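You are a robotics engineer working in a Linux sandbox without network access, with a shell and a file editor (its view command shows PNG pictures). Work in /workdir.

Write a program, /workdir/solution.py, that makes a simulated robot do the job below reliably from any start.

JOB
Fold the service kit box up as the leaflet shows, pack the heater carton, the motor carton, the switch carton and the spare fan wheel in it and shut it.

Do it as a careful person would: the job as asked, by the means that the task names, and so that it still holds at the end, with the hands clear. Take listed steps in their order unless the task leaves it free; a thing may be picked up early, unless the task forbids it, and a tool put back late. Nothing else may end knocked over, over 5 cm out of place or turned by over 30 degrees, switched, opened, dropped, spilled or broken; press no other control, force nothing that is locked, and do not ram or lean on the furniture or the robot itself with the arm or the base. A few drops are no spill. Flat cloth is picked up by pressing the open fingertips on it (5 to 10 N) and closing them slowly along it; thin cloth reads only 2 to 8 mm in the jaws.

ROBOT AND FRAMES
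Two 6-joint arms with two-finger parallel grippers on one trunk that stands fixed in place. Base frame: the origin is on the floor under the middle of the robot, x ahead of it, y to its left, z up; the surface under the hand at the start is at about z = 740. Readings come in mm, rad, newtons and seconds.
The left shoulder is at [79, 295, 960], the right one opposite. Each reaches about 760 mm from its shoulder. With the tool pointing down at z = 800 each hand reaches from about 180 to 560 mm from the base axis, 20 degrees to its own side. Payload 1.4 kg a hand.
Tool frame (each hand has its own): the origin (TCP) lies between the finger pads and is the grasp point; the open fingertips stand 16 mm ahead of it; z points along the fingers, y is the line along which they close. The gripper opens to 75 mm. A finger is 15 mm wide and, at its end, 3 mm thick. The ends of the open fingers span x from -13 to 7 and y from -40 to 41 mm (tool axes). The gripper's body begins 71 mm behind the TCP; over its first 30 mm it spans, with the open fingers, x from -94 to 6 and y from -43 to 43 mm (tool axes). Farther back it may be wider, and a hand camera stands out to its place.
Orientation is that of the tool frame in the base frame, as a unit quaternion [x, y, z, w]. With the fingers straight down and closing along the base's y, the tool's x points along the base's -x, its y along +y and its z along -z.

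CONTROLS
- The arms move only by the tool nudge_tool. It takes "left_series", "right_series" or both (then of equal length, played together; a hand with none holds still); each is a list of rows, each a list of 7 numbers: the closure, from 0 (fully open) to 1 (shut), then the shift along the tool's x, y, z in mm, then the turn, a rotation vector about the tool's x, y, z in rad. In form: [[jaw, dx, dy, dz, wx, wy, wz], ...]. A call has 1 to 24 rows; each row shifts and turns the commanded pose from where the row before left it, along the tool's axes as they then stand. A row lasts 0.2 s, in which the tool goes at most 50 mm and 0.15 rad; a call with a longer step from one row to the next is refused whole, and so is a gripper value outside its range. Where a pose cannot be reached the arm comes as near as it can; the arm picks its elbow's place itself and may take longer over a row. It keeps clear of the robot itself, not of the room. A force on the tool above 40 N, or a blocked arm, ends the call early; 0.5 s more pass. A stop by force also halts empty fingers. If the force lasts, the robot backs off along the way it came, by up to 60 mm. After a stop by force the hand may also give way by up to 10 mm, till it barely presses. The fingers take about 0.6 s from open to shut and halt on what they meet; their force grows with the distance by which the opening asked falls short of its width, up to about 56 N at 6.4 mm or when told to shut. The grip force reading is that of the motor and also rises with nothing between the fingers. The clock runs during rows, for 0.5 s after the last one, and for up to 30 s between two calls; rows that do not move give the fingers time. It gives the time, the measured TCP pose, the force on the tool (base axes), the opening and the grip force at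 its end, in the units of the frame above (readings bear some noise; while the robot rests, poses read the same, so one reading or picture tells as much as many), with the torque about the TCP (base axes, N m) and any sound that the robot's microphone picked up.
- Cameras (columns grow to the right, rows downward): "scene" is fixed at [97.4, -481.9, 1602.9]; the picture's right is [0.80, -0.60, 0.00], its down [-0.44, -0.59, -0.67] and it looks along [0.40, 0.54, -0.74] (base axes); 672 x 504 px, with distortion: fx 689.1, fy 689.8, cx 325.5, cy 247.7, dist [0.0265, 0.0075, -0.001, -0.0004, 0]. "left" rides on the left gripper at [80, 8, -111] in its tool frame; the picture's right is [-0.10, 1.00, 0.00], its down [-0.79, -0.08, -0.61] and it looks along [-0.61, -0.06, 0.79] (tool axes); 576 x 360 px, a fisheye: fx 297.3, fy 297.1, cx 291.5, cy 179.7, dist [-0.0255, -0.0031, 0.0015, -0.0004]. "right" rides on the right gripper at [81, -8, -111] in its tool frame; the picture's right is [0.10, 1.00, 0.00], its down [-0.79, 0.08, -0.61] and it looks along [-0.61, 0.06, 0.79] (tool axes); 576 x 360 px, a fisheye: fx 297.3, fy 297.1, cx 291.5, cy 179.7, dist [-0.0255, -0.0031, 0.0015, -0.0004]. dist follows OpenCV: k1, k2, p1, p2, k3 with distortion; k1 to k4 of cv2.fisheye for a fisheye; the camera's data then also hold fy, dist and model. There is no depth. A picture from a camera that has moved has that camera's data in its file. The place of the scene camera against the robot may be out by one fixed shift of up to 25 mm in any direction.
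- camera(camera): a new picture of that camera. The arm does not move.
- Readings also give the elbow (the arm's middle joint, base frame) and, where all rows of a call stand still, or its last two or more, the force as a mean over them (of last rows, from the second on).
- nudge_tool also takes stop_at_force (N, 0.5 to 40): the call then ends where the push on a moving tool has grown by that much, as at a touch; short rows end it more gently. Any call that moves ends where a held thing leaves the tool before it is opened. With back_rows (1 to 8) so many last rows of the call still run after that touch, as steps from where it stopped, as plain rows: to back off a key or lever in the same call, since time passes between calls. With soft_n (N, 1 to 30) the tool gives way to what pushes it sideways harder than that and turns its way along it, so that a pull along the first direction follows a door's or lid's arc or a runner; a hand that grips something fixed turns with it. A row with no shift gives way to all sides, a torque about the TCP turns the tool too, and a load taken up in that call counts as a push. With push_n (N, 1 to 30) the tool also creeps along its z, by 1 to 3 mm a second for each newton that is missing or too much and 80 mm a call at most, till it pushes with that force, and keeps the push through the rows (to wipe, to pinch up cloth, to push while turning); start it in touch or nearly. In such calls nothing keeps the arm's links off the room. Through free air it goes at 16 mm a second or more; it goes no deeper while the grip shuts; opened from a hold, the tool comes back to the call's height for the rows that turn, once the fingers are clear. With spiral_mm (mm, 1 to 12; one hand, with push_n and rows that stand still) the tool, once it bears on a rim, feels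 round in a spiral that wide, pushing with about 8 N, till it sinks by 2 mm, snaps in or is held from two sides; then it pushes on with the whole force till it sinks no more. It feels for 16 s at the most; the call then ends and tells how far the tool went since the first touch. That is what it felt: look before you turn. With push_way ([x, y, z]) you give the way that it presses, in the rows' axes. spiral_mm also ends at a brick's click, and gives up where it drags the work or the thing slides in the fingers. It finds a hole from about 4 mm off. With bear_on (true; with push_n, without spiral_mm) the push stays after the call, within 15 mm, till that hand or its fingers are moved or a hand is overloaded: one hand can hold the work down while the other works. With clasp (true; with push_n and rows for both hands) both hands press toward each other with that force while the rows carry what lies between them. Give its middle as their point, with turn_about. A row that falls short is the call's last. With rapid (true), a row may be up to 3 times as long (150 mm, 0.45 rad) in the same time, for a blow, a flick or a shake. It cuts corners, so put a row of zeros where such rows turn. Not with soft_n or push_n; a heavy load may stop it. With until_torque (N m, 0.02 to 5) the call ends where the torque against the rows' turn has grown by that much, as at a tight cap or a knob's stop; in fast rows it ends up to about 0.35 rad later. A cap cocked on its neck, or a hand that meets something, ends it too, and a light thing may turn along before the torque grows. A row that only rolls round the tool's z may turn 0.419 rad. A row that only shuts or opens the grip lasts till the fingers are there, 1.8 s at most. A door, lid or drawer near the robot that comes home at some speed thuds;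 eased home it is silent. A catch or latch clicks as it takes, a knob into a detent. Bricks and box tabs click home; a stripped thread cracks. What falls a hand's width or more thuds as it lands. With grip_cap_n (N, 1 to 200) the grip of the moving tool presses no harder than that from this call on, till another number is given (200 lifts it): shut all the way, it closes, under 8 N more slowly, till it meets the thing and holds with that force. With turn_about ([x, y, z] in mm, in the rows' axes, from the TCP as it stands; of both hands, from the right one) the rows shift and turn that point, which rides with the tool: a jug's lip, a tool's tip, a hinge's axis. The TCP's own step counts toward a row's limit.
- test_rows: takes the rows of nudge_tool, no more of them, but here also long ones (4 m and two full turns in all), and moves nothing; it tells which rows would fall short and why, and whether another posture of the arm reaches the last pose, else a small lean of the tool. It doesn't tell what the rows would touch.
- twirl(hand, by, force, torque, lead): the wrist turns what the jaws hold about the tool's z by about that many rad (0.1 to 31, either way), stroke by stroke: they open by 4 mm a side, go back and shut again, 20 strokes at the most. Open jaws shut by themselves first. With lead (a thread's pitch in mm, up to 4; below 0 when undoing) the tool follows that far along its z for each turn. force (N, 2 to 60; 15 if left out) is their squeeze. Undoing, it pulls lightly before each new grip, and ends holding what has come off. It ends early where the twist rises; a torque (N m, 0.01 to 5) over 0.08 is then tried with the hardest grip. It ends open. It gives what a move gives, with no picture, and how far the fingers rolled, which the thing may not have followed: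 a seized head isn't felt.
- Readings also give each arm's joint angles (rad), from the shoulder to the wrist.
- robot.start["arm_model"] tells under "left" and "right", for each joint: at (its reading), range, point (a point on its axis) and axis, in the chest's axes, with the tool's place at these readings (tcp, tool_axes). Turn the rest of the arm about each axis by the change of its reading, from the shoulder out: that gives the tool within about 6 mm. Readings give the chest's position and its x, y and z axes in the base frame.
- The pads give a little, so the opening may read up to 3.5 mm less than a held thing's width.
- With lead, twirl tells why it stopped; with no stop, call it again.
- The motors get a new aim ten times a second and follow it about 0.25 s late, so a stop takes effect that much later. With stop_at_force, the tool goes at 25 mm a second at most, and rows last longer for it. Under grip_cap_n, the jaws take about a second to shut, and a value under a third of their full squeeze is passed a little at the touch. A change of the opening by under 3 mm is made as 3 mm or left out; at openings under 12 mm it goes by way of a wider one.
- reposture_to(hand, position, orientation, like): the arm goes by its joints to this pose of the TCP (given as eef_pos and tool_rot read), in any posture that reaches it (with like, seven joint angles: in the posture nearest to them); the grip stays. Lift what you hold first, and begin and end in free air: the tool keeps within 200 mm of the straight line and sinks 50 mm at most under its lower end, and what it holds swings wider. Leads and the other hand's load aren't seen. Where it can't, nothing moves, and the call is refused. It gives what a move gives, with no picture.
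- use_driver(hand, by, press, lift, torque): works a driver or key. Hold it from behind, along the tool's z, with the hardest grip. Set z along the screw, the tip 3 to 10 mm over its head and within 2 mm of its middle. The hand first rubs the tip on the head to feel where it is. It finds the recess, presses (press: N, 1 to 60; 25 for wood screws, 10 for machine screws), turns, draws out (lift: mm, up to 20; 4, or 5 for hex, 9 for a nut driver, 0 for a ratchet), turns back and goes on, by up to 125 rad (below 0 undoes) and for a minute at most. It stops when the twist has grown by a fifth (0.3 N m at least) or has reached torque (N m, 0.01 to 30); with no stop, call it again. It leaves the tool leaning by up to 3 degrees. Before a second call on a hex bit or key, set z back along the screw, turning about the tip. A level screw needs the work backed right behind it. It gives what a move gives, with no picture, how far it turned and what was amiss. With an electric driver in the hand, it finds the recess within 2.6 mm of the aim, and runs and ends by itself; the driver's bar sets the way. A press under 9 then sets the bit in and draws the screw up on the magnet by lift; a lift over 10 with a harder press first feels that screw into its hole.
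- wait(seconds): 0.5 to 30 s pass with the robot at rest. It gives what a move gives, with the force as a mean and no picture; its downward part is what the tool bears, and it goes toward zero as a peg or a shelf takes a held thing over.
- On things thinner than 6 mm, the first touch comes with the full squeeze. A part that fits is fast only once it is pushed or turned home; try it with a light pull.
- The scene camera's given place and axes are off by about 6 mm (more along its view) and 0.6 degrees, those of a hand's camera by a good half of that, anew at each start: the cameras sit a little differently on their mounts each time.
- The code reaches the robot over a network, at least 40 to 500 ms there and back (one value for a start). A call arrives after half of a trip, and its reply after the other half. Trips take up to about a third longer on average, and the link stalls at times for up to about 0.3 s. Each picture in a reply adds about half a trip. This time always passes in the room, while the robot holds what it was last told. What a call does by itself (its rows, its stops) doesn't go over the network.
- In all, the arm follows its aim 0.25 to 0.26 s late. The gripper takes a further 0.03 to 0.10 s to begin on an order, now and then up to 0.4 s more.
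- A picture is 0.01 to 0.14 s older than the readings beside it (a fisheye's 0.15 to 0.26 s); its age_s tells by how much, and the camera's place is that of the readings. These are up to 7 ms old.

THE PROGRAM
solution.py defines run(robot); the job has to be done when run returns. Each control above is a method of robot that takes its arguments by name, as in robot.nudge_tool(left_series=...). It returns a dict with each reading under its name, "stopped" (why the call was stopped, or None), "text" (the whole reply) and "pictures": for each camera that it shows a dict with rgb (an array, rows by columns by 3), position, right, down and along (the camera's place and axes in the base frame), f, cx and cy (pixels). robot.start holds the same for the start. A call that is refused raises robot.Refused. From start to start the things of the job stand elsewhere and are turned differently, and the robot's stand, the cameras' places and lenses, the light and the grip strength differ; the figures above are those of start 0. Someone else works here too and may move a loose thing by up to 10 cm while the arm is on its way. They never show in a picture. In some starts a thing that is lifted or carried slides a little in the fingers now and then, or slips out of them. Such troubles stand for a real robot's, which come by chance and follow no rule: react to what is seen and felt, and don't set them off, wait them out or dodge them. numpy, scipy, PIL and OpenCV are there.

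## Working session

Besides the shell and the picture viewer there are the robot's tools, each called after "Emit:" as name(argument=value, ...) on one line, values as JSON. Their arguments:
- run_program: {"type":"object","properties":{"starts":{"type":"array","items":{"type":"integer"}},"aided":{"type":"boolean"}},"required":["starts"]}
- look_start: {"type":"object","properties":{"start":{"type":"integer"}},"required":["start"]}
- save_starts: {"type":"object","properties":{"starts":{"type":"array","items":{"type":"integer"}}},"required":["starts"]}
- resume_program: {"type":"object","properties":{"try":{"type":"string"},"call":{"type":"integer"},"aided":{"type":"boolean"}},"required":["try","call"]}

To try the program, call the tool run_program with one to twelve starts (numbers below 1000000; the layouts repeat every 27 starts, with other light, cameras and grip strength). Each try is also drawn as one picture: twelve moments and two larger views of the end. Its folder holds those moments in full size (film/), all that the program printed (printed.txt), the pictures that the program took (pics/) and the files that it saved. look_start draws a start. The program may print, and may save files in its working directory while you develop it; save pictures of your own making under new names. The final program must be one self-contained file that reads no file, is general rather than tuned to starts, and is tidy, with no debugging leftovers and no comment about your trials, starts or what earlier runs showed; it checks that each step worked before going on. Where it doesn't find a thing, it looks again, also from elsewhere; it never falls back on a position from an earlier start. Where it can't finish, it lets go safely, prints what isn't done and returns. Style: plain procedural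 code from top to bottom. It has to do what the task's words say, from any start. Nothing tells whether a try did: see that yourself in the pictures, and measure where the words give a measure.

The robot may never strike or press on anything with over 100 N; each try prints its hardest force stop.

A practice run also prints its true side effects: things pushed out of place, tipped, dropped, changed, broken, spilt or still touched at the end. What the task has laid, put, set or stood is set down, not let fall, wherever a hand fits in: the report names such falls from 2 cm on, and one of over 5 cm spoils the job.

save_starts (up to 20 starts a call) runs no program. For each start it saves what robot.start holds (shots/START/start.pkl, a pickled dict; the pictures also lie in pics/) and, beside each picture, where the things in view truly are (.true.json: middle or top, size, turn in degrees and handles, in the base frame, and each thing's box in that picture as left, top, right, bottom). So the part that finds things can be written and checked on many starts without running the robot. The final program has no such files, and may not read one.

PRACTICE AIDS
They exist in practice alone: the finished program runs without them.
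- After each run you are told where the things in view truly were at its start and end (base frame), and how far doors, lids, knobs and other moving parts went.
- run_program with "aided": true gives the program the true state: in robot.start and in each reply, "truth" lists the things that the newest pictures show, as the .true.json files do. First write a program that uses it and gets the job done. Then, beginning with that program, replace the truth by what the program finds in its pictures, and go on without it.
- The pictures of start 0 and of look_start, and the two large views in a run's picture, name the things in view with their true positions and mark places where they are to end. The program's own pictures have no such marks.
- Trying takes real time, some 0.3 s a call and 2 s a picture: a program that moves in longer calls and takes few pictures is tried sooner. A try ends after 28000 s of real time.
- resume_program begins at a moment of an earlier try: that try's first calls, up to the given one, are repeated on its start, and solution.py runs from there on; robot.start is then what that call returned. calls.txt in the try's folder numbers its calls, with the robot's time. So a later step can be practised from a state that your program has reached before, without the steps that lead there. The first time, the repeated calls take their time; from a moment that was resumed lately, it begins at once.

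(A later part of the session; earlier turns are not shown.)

View /workdir/v/sc0.png

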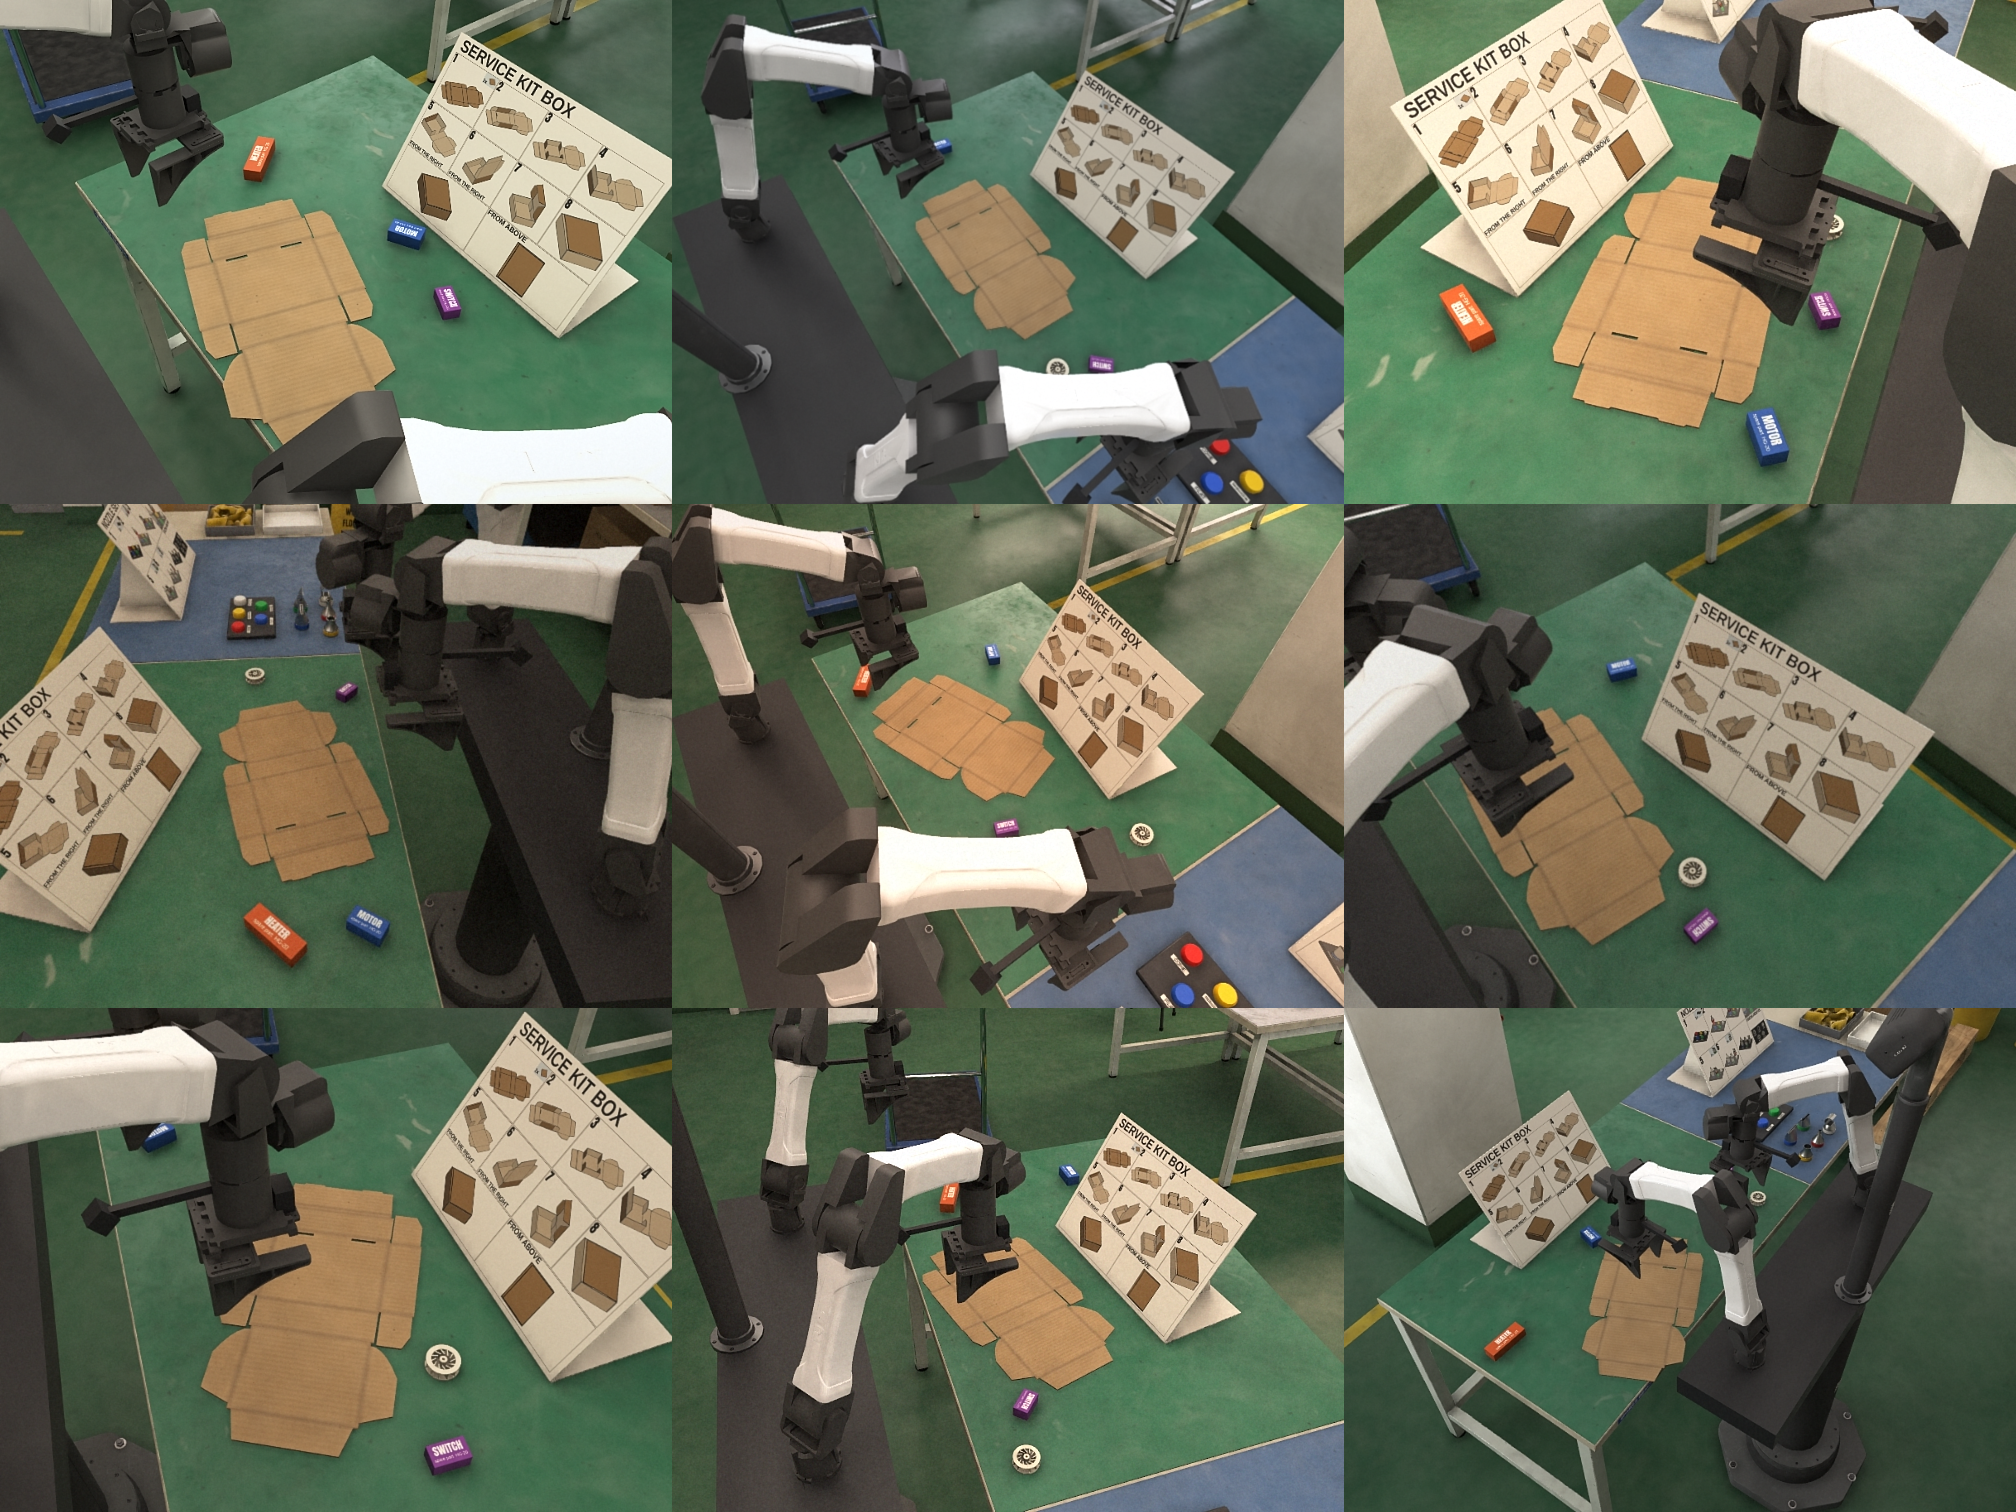

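View /workdir/v/leaf.png

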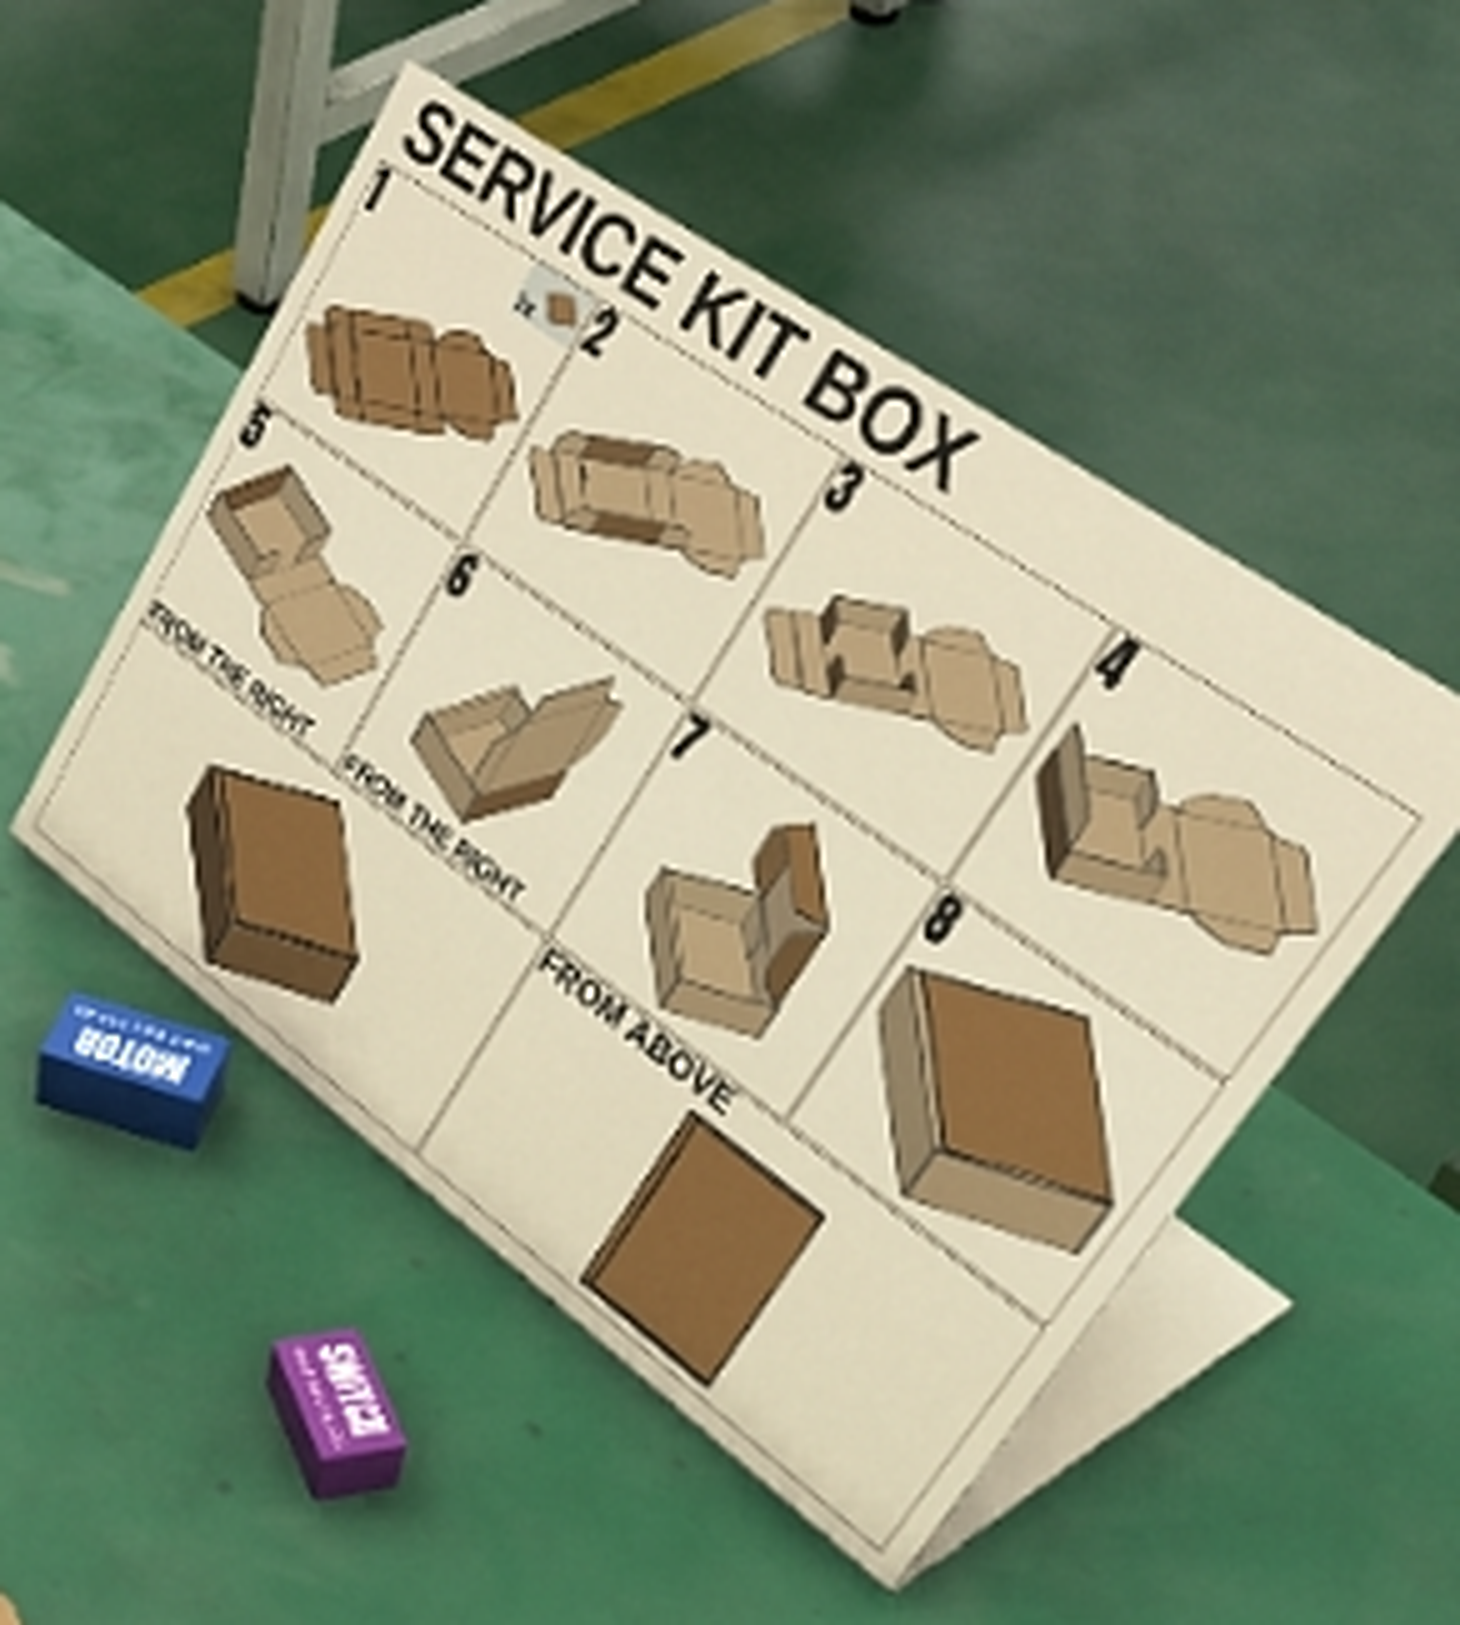

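View /workdir/v/sc1.png

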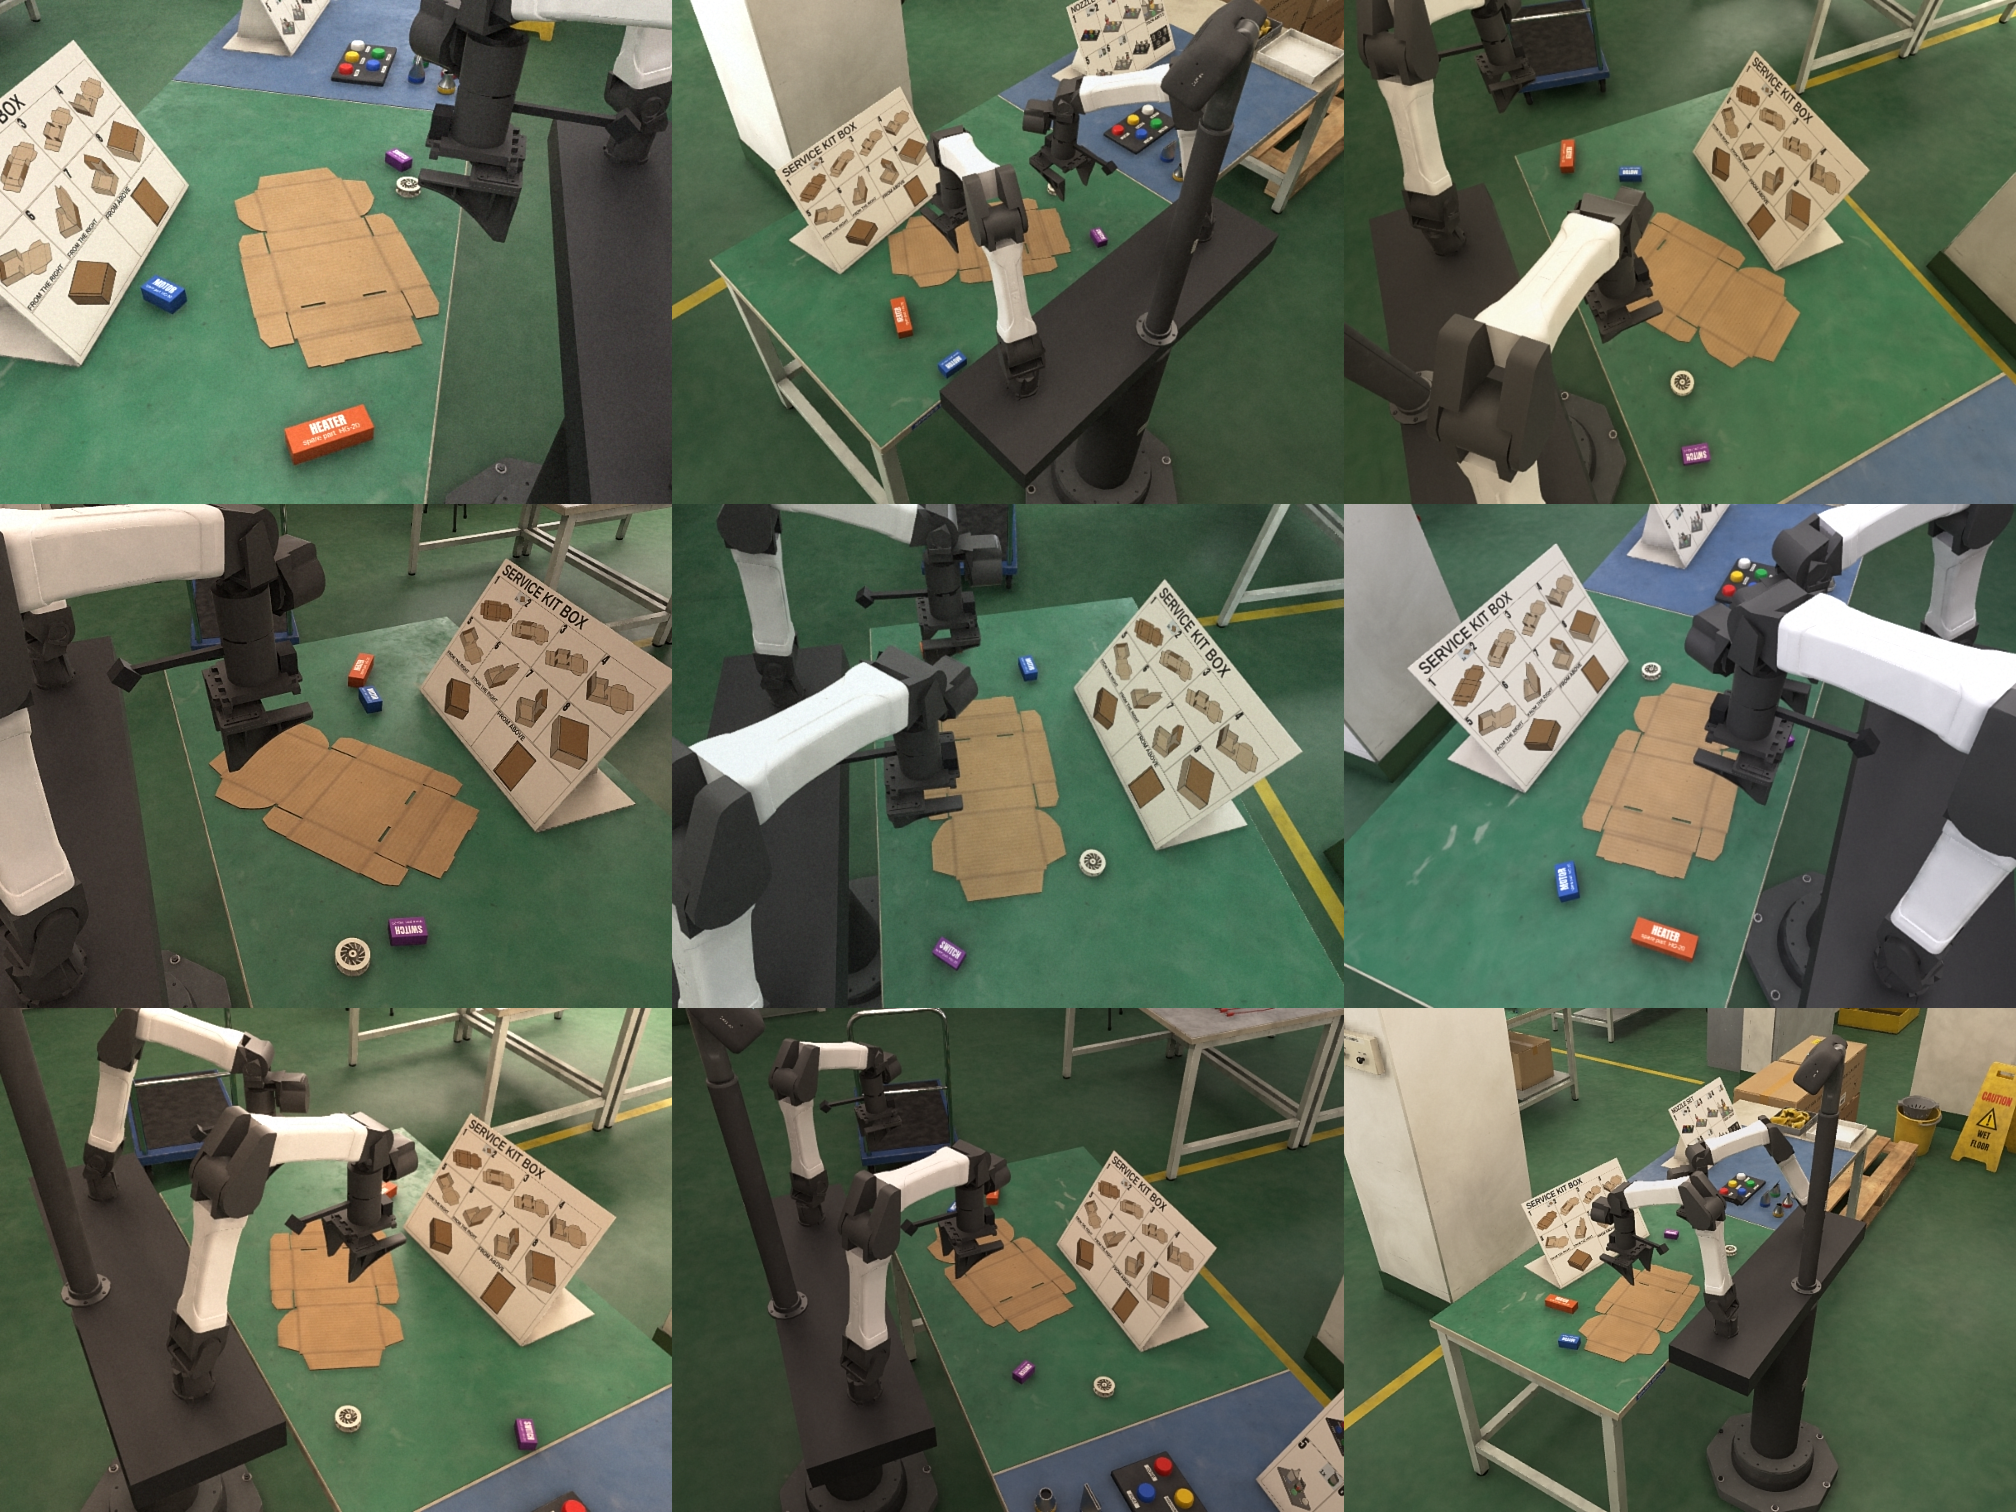

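View /workdir/v/sc2.png

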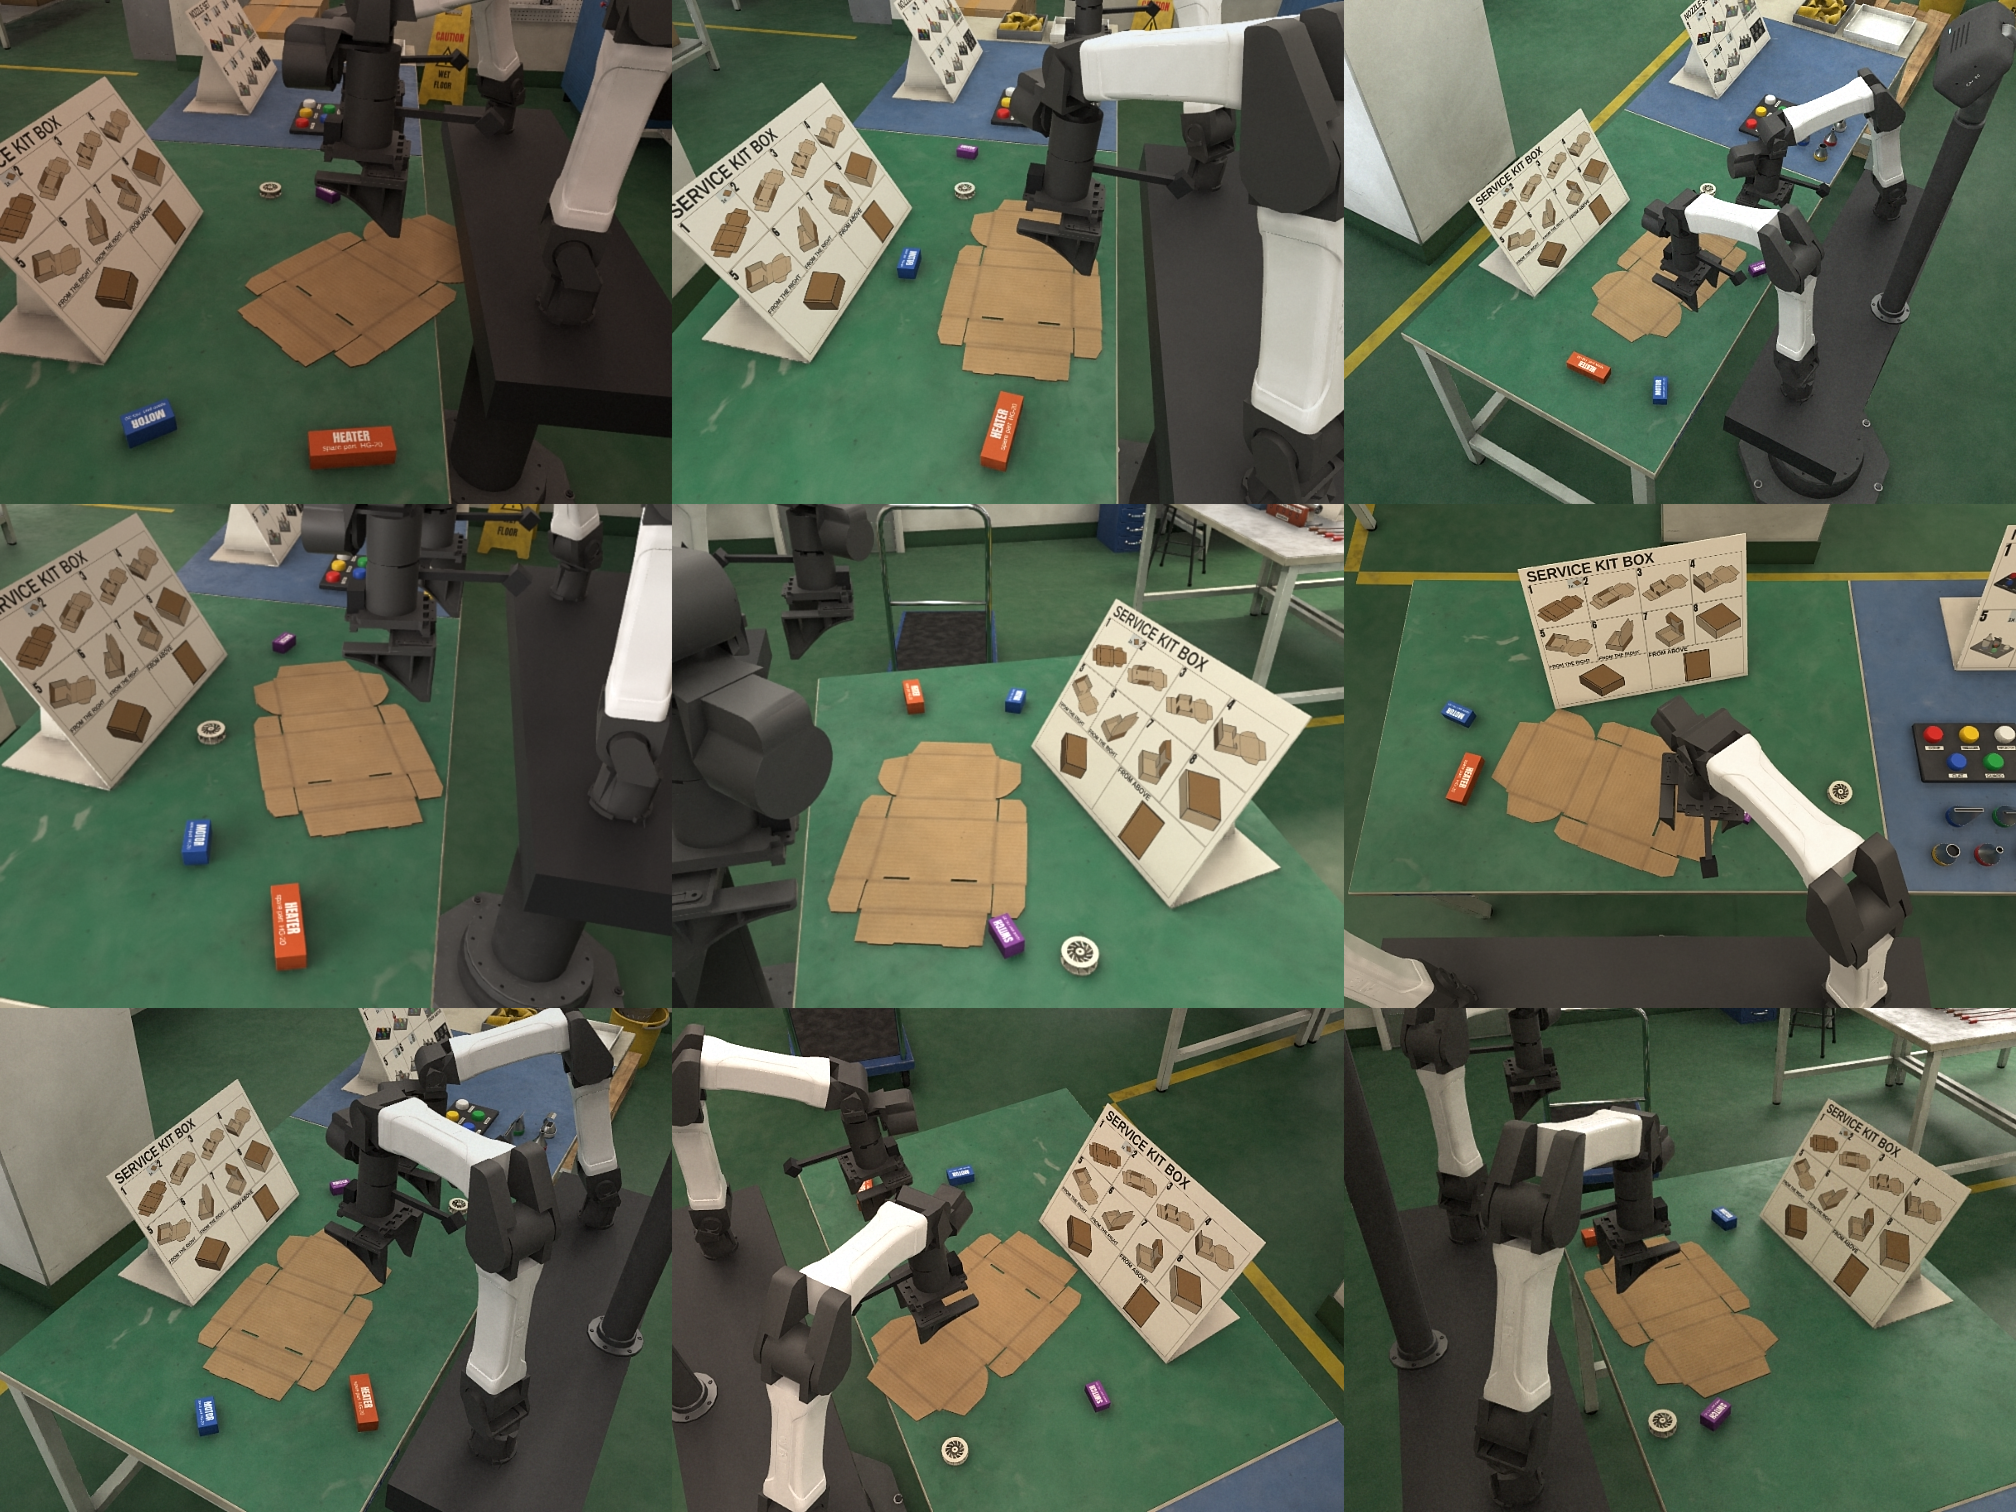

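```bash
cd /workdir; python3 -c "
import json,pickle,numpy as np
from collections import defaultdict
D=defaultdict(list)
for s in range(27):
    T={}
    for c in ['scene','left','right']:
        for t in json.load(open(f'shots/{s}/pics/000_{c}.true.json'))['things']: T[t['name']]=t
    b=T['service kit box']; c=np.array(b['centre']); 
    # yaw from pivots
    a=np.radians(b['yaw']); R=np.array([[np.cos(a),-np.sin(a),0],[np.sin(a),np.cos(a),0],[0,0,1]])
    for n,t in T.items():
        if n.startswith('service kit box ') :
            if 'pivot' in t:
                D[n].append(np.r_[R.T@(np.array(t['centre'])-c),R.T@(np.array(t['pivot'])-c),R.T@np.array(t['axis']),t['shut_open'], R.T@(np.array(t['handles'][0])-c) if 'handles' in t else [0,0,0]])
            else: D[n].append(np.r_[R.T@(np.array(t['top'])-c)])
np.set_printoptions(precision=1,suppress=True,linewidth=200)
for n,v in D.items(): print(n[16:].ljust(18),len(v),np.mean(v,0))
"; python3 -c "import mujoco" ; python3 -c "import numba"; which gcc g++ cc; python3 -c "import scipy, cv2, numpy; print(scipy.__version__, cv2.__version__, numpy.__version__)"; python3 -c "import matplotlib"
```

```text
inside             27 [0.  1.8 2. ]
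right side         21 [111.1   0.    0.   86.5   0.1   0.    0.   -1.    0.   90.    0.    0.    0.    0. ]
right front ear    21 [ 111.1  -94.8    0.   111.7  -65.5    0.    -1.    -0.     0.    90.     0.   106.8 -117.5    0. ]
right back ear     20 [110.9  93.3   0.  111.7  65.7   0.    1.    0.    0.   90.    0.  106.7 114.2   0. ]
front wall         24 [ -0. -94.   0.   0. -69.   0.  -1.  -0.   0.  90.   0.   0.   0.   0.]
wall top           19 [  -0.2 -121.6    0.    -0.1 -118.1    0.    -1.    -0.     0.    90.     0.     0.     0.     0. ]
inner wall         19 [  -0.1 -149.1    0.    -0.1 -124.9    0.    -1.    -0.     0.    90.     0.    -0.1 -165.2    0. ]
right lid wing     17 [100.  185.4   0.   81.7 182.4   0.    0.   -1.    0.   90.    0.  114.6 197.    0. ]
lid                22 [ -0.3 182.4   0.   -0.2 118.1   0.    1.    0.    0.   90.    0.    0.    0.    0. ]
back wall          24 [-0.1 93.7  0.  -0.1 69.1  0.   1.   0.   0.  90.   0.   0.   0.   0. ]
lid flap           19 [ -0.2 266.2   0.   -0.2 246.1   0.    1.    0.    0.   90.    0.   -0.2 279.2   0. ]
left lid wing      13 [-100.8  185.1    0.   -82.4  182.1    0.    -0.     1.     0.    90.     0.  -115.5  196.5    0. ]
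left back ear      14 [-111.    93.     0.  -111.8   65.7    0.     1.     0.     0.    90.     0.  -101.4  114.     0. ]
left side          10 [-111.3    0.1    0.   -86.6    0.1    0.    -0.     1.     0.    90.     0.     0.     0.     0. ]
left front ear     10 [-111.1  -95.     0.  -111.6  -65.7    0.    -1.    -0.     0.    90.     0.  -101.  -117.6    0. ]
1.16.1 4.12.0 2.3.5Traceback (most recent call last):
  File "<string>", line 1, in <module>
    import numba
ModuleNotFoundError: No module named 'numba'
which: no gcc in (/usr/local/sbin:/usr/local/bin:/usr/sbin:/usr/bin:/sbin:/bin)
which: no g++ in (/usr/local/sbin:/usr/local/bin:/usr/sbin:/usr/bin:/sbin:/bin)
which: no cc in (/usr/local/sbin:/usr/local/bin:/usr/sbin:/usr/bin:/sbin:/bin)
Traceback (most recent call last):
  File "<string>", line 1, in <module>
    import matplotlib
ModuleNotFoundError: No module named 'matplotlib'
```

```bash
cd /workdir; mkdir -p dev; cat > solution.py <<'E'
import numpy as np, time
from scipy.spatial.transform import Rotation as Ro
def run(robot):
    r=robot.start
    print(r.keys()); print([m for m in dir(robot) if not m.startswith('_')])
    t=time.time()
    r=robot.nudge_tool(left_series=[[1,0,0,0,0,0,0]]*3)
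    print(time.time()-t, r.keys(), list(r['pictures'].keys())); print(r['text'])
    for i in range(3):
        t=time.time()
        r=robot.nudge_tool(left_series=[[1,0,0,20,0,0,0]]*2)
        print(time.time()-t,r['time_s'], r['left_eef_pos'], r['left_tool_rot'], r['left_force'], list(r['pictures'].keys()))
    for i in range(3):
        r=robot.nudge_tool(left_series=[[1,0,0,0,0,0,0]]*2)
        print(r['time_s'], r['left_eef_pos'], r['left_tool_rot'], r['left_force'])
    for i in range(6):
        r=robot.nudge_tool(left_series=[[1,-1,0,0,0,0,0]])
        print(r['time_s'], r['left_eef_pos'], r['left_tool_rot'], r['left_force'])
    t=time.time()
    r=robot.camera(camera='left'); print(time.time()-t, r.keys(), r['text']); print(r.get('truth'))
    r=robot.test_rows(left_series=[[1,-300,0,0,0,0,0]]); print(r)
    r=robot.nudge_tool(left_series=[[1,0,0,5,0,0,0]]*24, stop_at_force=8)
    print(r['text'])
    r=robot.camera(camera='left')
    r=robot.camera(camera='scene')
    r=robot.wait(seconds=0.5); print(r['text'])
E
```

```text
(no output)
```

Emit:
run_program(starts=[0], aided=true)

```text
start 0: the program ran to its end; ended at 19 s after 19 calls; force stops 0; side effects: none; picture: runs/003_start0/film.png
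truly, at the start (base frame, mm): service kit box middle [467.0, 147.0, 741.0], turned 162.0 degrees; heater carton middle [605.0, 404.0, 753.0], turned 41.0 degrees; service kit box inside top [466.0, 146.0, 743.0], turned 162.0 degrees; motor carton middle [699.0, 87.0, 753.0], turned 119.0 degrees; switch carton middle [654.0, -62.0, 751.0], turned -114.0 degrees; spare fan wheel middle [519.0, -305.0, 748.0], turned -149.0 degrees; yellow banded nozzle middle [370.0, -550.0, 763.0], turned -90.0 degrees; blue banded nozzle middle [445.0, -590.0, 767.0], turned -90.0 degrees; red banded nozzle middle [370.0, -630.0, 767.0], turned -90.0 degrees; service kit box right side middle [361.0, 182.0, 741.0], turned to 0.0 degrees (shut 90.0, open 0.0); service kit box right front ear middle [391.0, 272.0, 741.0], turned to -0.0 degrees (shut 90.0, open 0.0); service kit box right back ear middle [332.0, 94.0, 741.0], turned to 0.0 degrees (shut 90.0, open 0.0); green banded nozzle middle [445.0, -680.0, 770.0], turned -90.0 degrees; service kit box front wall middle [496.0, 237.0, 741.0], turned to -0.0 degrees (shut 90.0, open 0.0); white banded nozzle middle [370.0, -710.0, 770.0], turned -90.0 degrees; service kit box wall top middle [505.0, 263.0, 741.0], turned to -0.0 degrees (shut 90.0, open 0.0)
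truly, at the end (base frame, mm): service kit box middle [467.0, 147.0, 741.0], turned 162.0 degrees; heater carton middle [605.0, 404.0, 753.0], turned 41.0 degrees; service kit box inside top [466.0, 146.0, 743.0], turned 162.0 degrees; motor carton middle [699.0, 87.0, 753.0], turned 119.0 degrees; switch carton middle [654.0, -62.0, 751.0], turned -114.0 degrees; spare fan wheel middle [519.0, -305.0, 748.0], turned -149.0 degrees; service kit box right side middle [361.0, 182.0, 741.0], turned to 0.0 degrees (shut 90.0, open 0.0); service kit box right front ear middle [391.0, 272.0, 741.0], turned to -0.0 degrees (shut 90.0, open 0.0); service kit box right back ear middle [332.0, 94.0, 741.0], turned to 0.0 degrees (shut 90.0, open 0.0); service kit box front wall middle [496.0, 237.0, 741.0], turned to -0.0 degrees (shut 90.0, open 0.0); service kit box wall top middle [505.0, 263.0, 741.0], turned to -0.0 degrees (shut 90.0, open 0.0); service kit box back wall middle [438.0, 58.0, 741.0], turned to -0.0 degrees (shut 90.0, open 0.0); service kit box inner wall middle [514.0, 289.0, 741.0], turned to -0.0 degrees (shut 90.0, open 0.0); yellow banded nozzle middle [370.0, -550.0, 763.0], turned -90.0 degrees; service kit box right lid wing middle [314.0, 3.0, 741.0], turned to 0.0 degrees (shut 90.0, open 0.0); blue banded nozzle middle [445.0, -590.0, 767.0], turned -90.0 degrees
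truly, parts that move: service kit box right side turns from 90 (shut) to 0 (open) degrees: 0 at the start, 0 to 0 on the way, 0 at the end; service kit box right front ear turns from 90 (shut) to 0 (open) degrees: -0 at the start, -0 to -0 on the way, -0 at the end; service kit box right back ear turns from 90 (shut) to 0 (open) degrees: 0 at the start, 0 to 0 on the way, 0 at the end; service kit box front wall turns from 90 (shut) to 0 (open) degrees: -0 at the start, -0 to -0 on the way, -0 at the end; service kit box wall top turns from 90 (shut) to 0 (open) degrees: -0 at the start, -0 to -0 on the way, -0 at the end; service kit box back wall turns from 90 (shut) to 0 (open) degrees: -0 at the start, -0 to -0 on the way, -0 at the end; service kit box inner wall turns from 90 (shut) to 0 (open) degrees: -0 at the start, -0 to -0 on the way, -0 at the end; service kit box right lid wing turns from 90 (shut) to 0 (open) degrees: 0 at the start, 0 to 0 on the way, 0 at the end
.0], 'pivot': [504.0, 260.0, 741.0], 'now': -0.0, 'shut_open': [90.0, 0.0]}, {'name': 'blue banded nozzle', 'centre': [445.0, -590.0, 767.0], 'size': [54.0, 40.0, 54.0], 'yaw': -90.0, 'tilt': 0, 'foot_top_z': [740.0, 794.0]}, {'name': 'service kit box back wall', 'centre': [438.0, 58.0, 741.0], 'moves': 'turns', 'axis': [-0.95, 0.31, 0.0], 'pivot': [445.0, 82.0, 741.0], 'now': -0.0, 'shut_open': [90.0, 0.0]}, {'name': 'service kit box inner wall', 'centre': [514.0, 289.0, 741.0], 'handles': [[519.0, 304.0, 741.0]], 'moves': 'turns', 'axis': [0.95, -0.31, 0.0], 'pivot': [506.0, 266.0, 741.0], 'now': -0.0, 'shut_open': [90.0, 0.0]}, {'name': 'red banded nozzle', 'centre': [370.0, -630.0, 767.0], 'size': [40.0, 39.0, 54.0], 'yaw': -90.0, 'tilt': 0, 'foot_top_z': [740.0, 794.0]}], 'pictures': {}}
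time_s: 17.9
left_eef_pos: [332.1, 218.8, 756.1]
left_tool_rot: [-0.001, 1.0, -0.003, -0.003]
left_force: [-0.8, 0.0, -0.9]
left_ft_torque: [0.05, 0.04, -0.01]
left_opening: 0.0
left_finger_force: 42.8
left_joint angles: [0.248, 0.555, 0.0, 2.098, 0.49, 1.564, 0.25]
left_elbow: [213.7, 261.2, 1184.0]
right_eef_pos: [359.3, -486.0, 949.6]
right_tool_rot: [0.0, 1.0, -0.01, 0.004]
right_force: [0.2, 0.2, 0.1]
right_ft_torque: [0.01, -0.01, -0.01]
right_opening: 75.0
right_finger_force: 0.1
right_joint angles: [-0.49, 0.449, 0.0, 1.393, 1.285, 1.585, -0.49]
right_elbow: [179.0, -363.0, 1198.0]
left joints allow a turn about the tool's z of: [2.443, -1.745]
chest position: [-0.1, -0.0, 959.8]
chest axes: [[1.0, 0.0, 0.0], [0.0, 1.0, 0.0], [0.0, 0.0, 1.0]]
stopped in row 23 (left hand): the force on the tool changed by as much as was asked; the commanded pose now lies on the row's line, as far along as the tool got
time_s: 19.2
left_eef_pos: [332.2, 218.8, 756.0]
left_tool_rot: [-0.001, 1.0, -0.003, -0.002]
left_force: [-0.8, -0.3, 1.1]
left_mean force: [0.99, -0.19, -0.11]
left_ft_torque: [0.01, 0.04, 0.04]
left_opening: 0.0
left_finger_force: 43.0
left_joint angles: [0.248, 0.555, 0.0, 2.1, 0.489, 1.564, 0.25]
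left_elbow: [213.7, 261.2, 1184.0]
right_eef_pos: [359.3, -486.0, 949.6]
right_tool_rot: [0.0, 1.0, -0.01, 0.004]
right_force: [0.4, 0.1, -0.1]
right_mean force: [0.12, 0.06, -0.22]
right_ft_torque: [-0.02, -0.02, -0.03]
right_opening: 75.0
right_finger_force: 0.0
right_joint angles: [-0.49, 0.449, 0.0, 1.393, 1.285, 1.585, -0.49]
right_elbow: [179.0, -363.0, 1198.0]
chest position: [-0.1, -0.0, 959.8]
chest axes: [[1.0, 0.0, 0.0], [0.0, 1.0, 0.0], [0.0, 0.0, 1.0]]
```

```bash
cd /workdir; ls -R runs/003_start0; cut -c1-400 runs/003_start0/printed.txt | head -70; cat runs/003_start0/calls.txt | cut -c1-150
```

```text
runs/003_start0:
calls.txt
film
film.png
pics
printed.txt
solution.py

runs/003_start0/film:
00_0s.png
01_0s.png
02_6s.png
03_6s.png
04_11s.png
05_11s.png
06_18s.png
07_18s.png
08_18s.png
09_18s.png
10_19s.png
11_19s.png

runs/003_start0/pics:
000_left.json
000_left.png
000_right.json
000_right.png
000_scene.json
000_scene.png
016_left.json
016_left.png
020_left.json
020_left.png
021_scene.json
021_scene.png
dict_keys(['stopped', 'text', 'time_s', 'left_eef_pos', 'left_tool_rot', 'left_force', 'left_ft_torque', 'left_opening', 'left_finger_force', 'left_joint angles', 'left_elbow', 'right_eef_pos', 'right_tool_rot', 'right_force', 'right_ft_torque', 'right_opening', 'right_finger_force', 'right_joint angles', 'right_elbow', 'chest position', 'chest axes', 'truth', 'pictures', 'arm_model'])
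['Refused', 'start']
0.6382644176483154 dict_keys(['stopped', 'text', 'time_s', 'left_eef_pos', 'left_tool_rot', 'left_force', 'left_mean force', 'left_ft_torque', 'left_opening', 'left_finger_force', 'left_joint angles', 'left_elbow', 'right_eef_pos', 'right_tool_rot', 'right_force', 'right_mean force', 'right_ft_torque', 'right_opening', 'right_finger_force', 'right_joint angles', 'right_elbow', "left joints allow a
time_s: 1.6
left_eef_pos: [326.7, 221.0, 978.3]
left_tool_rot: [-0.001, 1.0, -0.003, -0.001]
left_force: [0.0, 0.5, 0.1]
left_mean force: [0.09, 0.09, -0.18]
left_ft_torque: [0.03, -0.01, -0.03]
left_opening: 0.0
left_finger_force: 42.2
left_joint angles: [0.244, 0.183, 0.0, 1.63, 1.326, 1.564, 0.246]
left_elbow: [126.0, 283.0, 1220.0]
right_eef_pos: [359.3, -486.0, 949.6]
right_tool_rot: [0.0, 1.0, -0.01, 0.004]
right_force: [0.5, -0.5, -0.5]
right_mean force: [-0.22, 0.0, -0.03]
right_ft_torque: [0.03, 0.0, -0.01]
right_opening: 75.0
right_finger_force: 0.0
right_joint angles: [-0.49, 0.449, 0.0, 1.393, 1.285, 1.585, -0.49]
right_elbow: [179.0, -363.0, 1198.0]
left joints allow a turn about the tool's z of: [2.443, -1.92]
chest position: [-0.1, -0.0, 959.8]
chest axes: [[1.0, 0.0, 0.0], [0.0, 1.0, 0.0], [0.0, 0.0, 1.0]]
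0.42177677154541016 2.6 [326.5, 220.1, 940.8] [0.0, 1.0, -0.004, 0.002] [1.2, -0.5, 2.3] []
0.5121967792510986 3.6 [326.5, 220.7, 900.6] [-0.001, 1.0, -0.004, 0.002] [1.3, -0.4, 1.1] []
0.4607663154602051 4.6 [326.5, 219.7, 860.4] [0.0, 1.0, -0.004, 0.001] [-0.1, -0.7, 1.5] []
5.6 [326.4, 219.8, 860.5] [-0.001, 1.0, -0.004, 0.001] [-0.7, 0.4, 0.6]
6.6 [326.4, 219.8, 860.5] [-0.001, 1.0, -0.004, 0.001] [0.5, -0.6, 0.4]
7.6 [326.4, 219.9, 860.4] [-0.001, 1.0, -0.004, 0.001] [0.2, -0.5, 0.5]
8.4 [326.3, 219.9, 859.7] [-0.001, 1.0, -0.003, 0.0] [-1.1, -0.1, -1.0]
9.2 [326.8, 220.2, 858.8] [-0.001, 1.0, -0.003, -0.002] [-1.6, -0.2, 0.2]
10.0 [328.2, 220.2, 858.8] [-0.001, 1.0, -0.003, -0.001] [-2.0, 0.4, -0.1]
10.8 [328.2, 220.2, 858.4] [-0.002, 1.0, -0.003, -0.002] [-1.2, 0.6, -1.0]
11.6 [330.1, 219.8, 859.0] [-0.002, 1.0, -0.004, 0.0] [-2.4, -0.4, -0.1]
12.4 [331.0, 220.0, 858.3] [-0.002, 1.0, -0.004, -0.001] [-5.7, 0.8, -0.1]
0.9009730815887451 dict_keys(['stopped', 'text', 'taken', 'truth', 'pictures']) taken
[{'name': 'service kit box', 'centre': [467.0, 147.0, 741.0], 'size': [173.0, 138.0, 3.0], 'yaw': 162.0, 'tilt': 0, 'foot_top_z': [740.0, 743.0]}, {'name': 'heater carton', 'centre': [605.0, 404.0, 753.0], 'size': [100.0, 34.0, 26.0], 'yaw': 41.0, 'tilt': 0, 'foot_top_z': [740.0, 766.0]}, {'name': 'service kit box inside', 'top': [466.0, 146.0, 743.0], 'size': [146.0, 101.0], 'yaw': 162.0}, {'name
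{'stopped': None, 'text': 'left hand would fall short: row 1 (row 1: joint 4 at its end (1 is at the shoulder); short by 106.0 mm and 0.0 rad; no clear posture reaches the last pose from here; it does with the tool turned by [0.0, -0.524, 0.0] rad about the base axes)', 'left hand would fall short': 'row 1 (row 1: joint 4 at its end (1 is at the shoulder); short by 106.0 mm and 0.0 rad; no clear p
time_s: 17.9
left_eef_pos: [332.1, 218.8, 756.1]
left_tool_rot: [-0.001, 1.0, -0.003, -0.003]
left_force: [-0.8, 0.0, -0.9]
left_ft_torque: [0.05, 0.04, -0.01]
left_opening: 0.0
left_finger_force: 42.8
left_joint angles: [0.248, 0.555, 0.0, 2.098, 0.49, 1.564, 0.25]
left_elbow: [213.7, 261.2, 1184.0]
right_eef_pos: [359.3, -486.0, 949.6]
right_tool_rot: [0.0, 1.0, -0.01, 0.004]
right_force: [0.2, 0.2, 0.1]
right_ft_torque: [0.01, -0.01, -0.01]
right_opening: 75.0
right_finger_force: 0.1
right_joint angles: [-0.49, 0.449, 0.0, 1.393, 1.285, 1.585, -0.49]
right_elbow: [179.0, -363.0, 1198.0]
left joints allow a turn about the tool's z of: [2.443, -1.745]
chest position: [-0.1, -0.0, 959.8]
chest axes: [[1.0, 0.0, 0.0], [0.0, 1.0, 0.0], [0.0, 0.0, 1.0]]
stopped in row 23 (left hand): the force on the tool changed by as much as was asked; the commanded pose now lies on the row's line, as far along as the tool got
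time_s: 19.2
left_eef_pos: [332.2, 218.8, 756.0]
left_tool_rot: [-0.001, 1.0, -0.003, -0.002]
left_force: [-0.8, -0.3, 1.1]
left_mean force: [0.99, -0.19, -0.11]
left_ft_torque: [0.01, 0.04, 0.04]
left_opening: 0.0
left_finger_force: 43.0
left_joint angles: [0.248, 0.555, 0.0, 2.1, 0.489, 1.564, 0.25]
1 1.6 s nudge_tool
2 2.6 s nudge_tool
3 3.6 s nudge_tool
4 4.6 s nudge_tool
5 5.6 s nudge_tool
6 6.6 s nudge_tool
7 7.6 s nudge_tool
8 8.4 s nudge_tool
9 9.2 s nudge_tool
10 10.0 s nudge_tool
11 10.8 s nudge_tool
12 11.6 s nudge_tool
13 12.4 s nudge_tool
14 12.5 s camera
15 12.6 s test_rows
16 17.9 s nudge_tool
17 17.9 s camera
18 18.1 s camera
19 19.2 s wait
```

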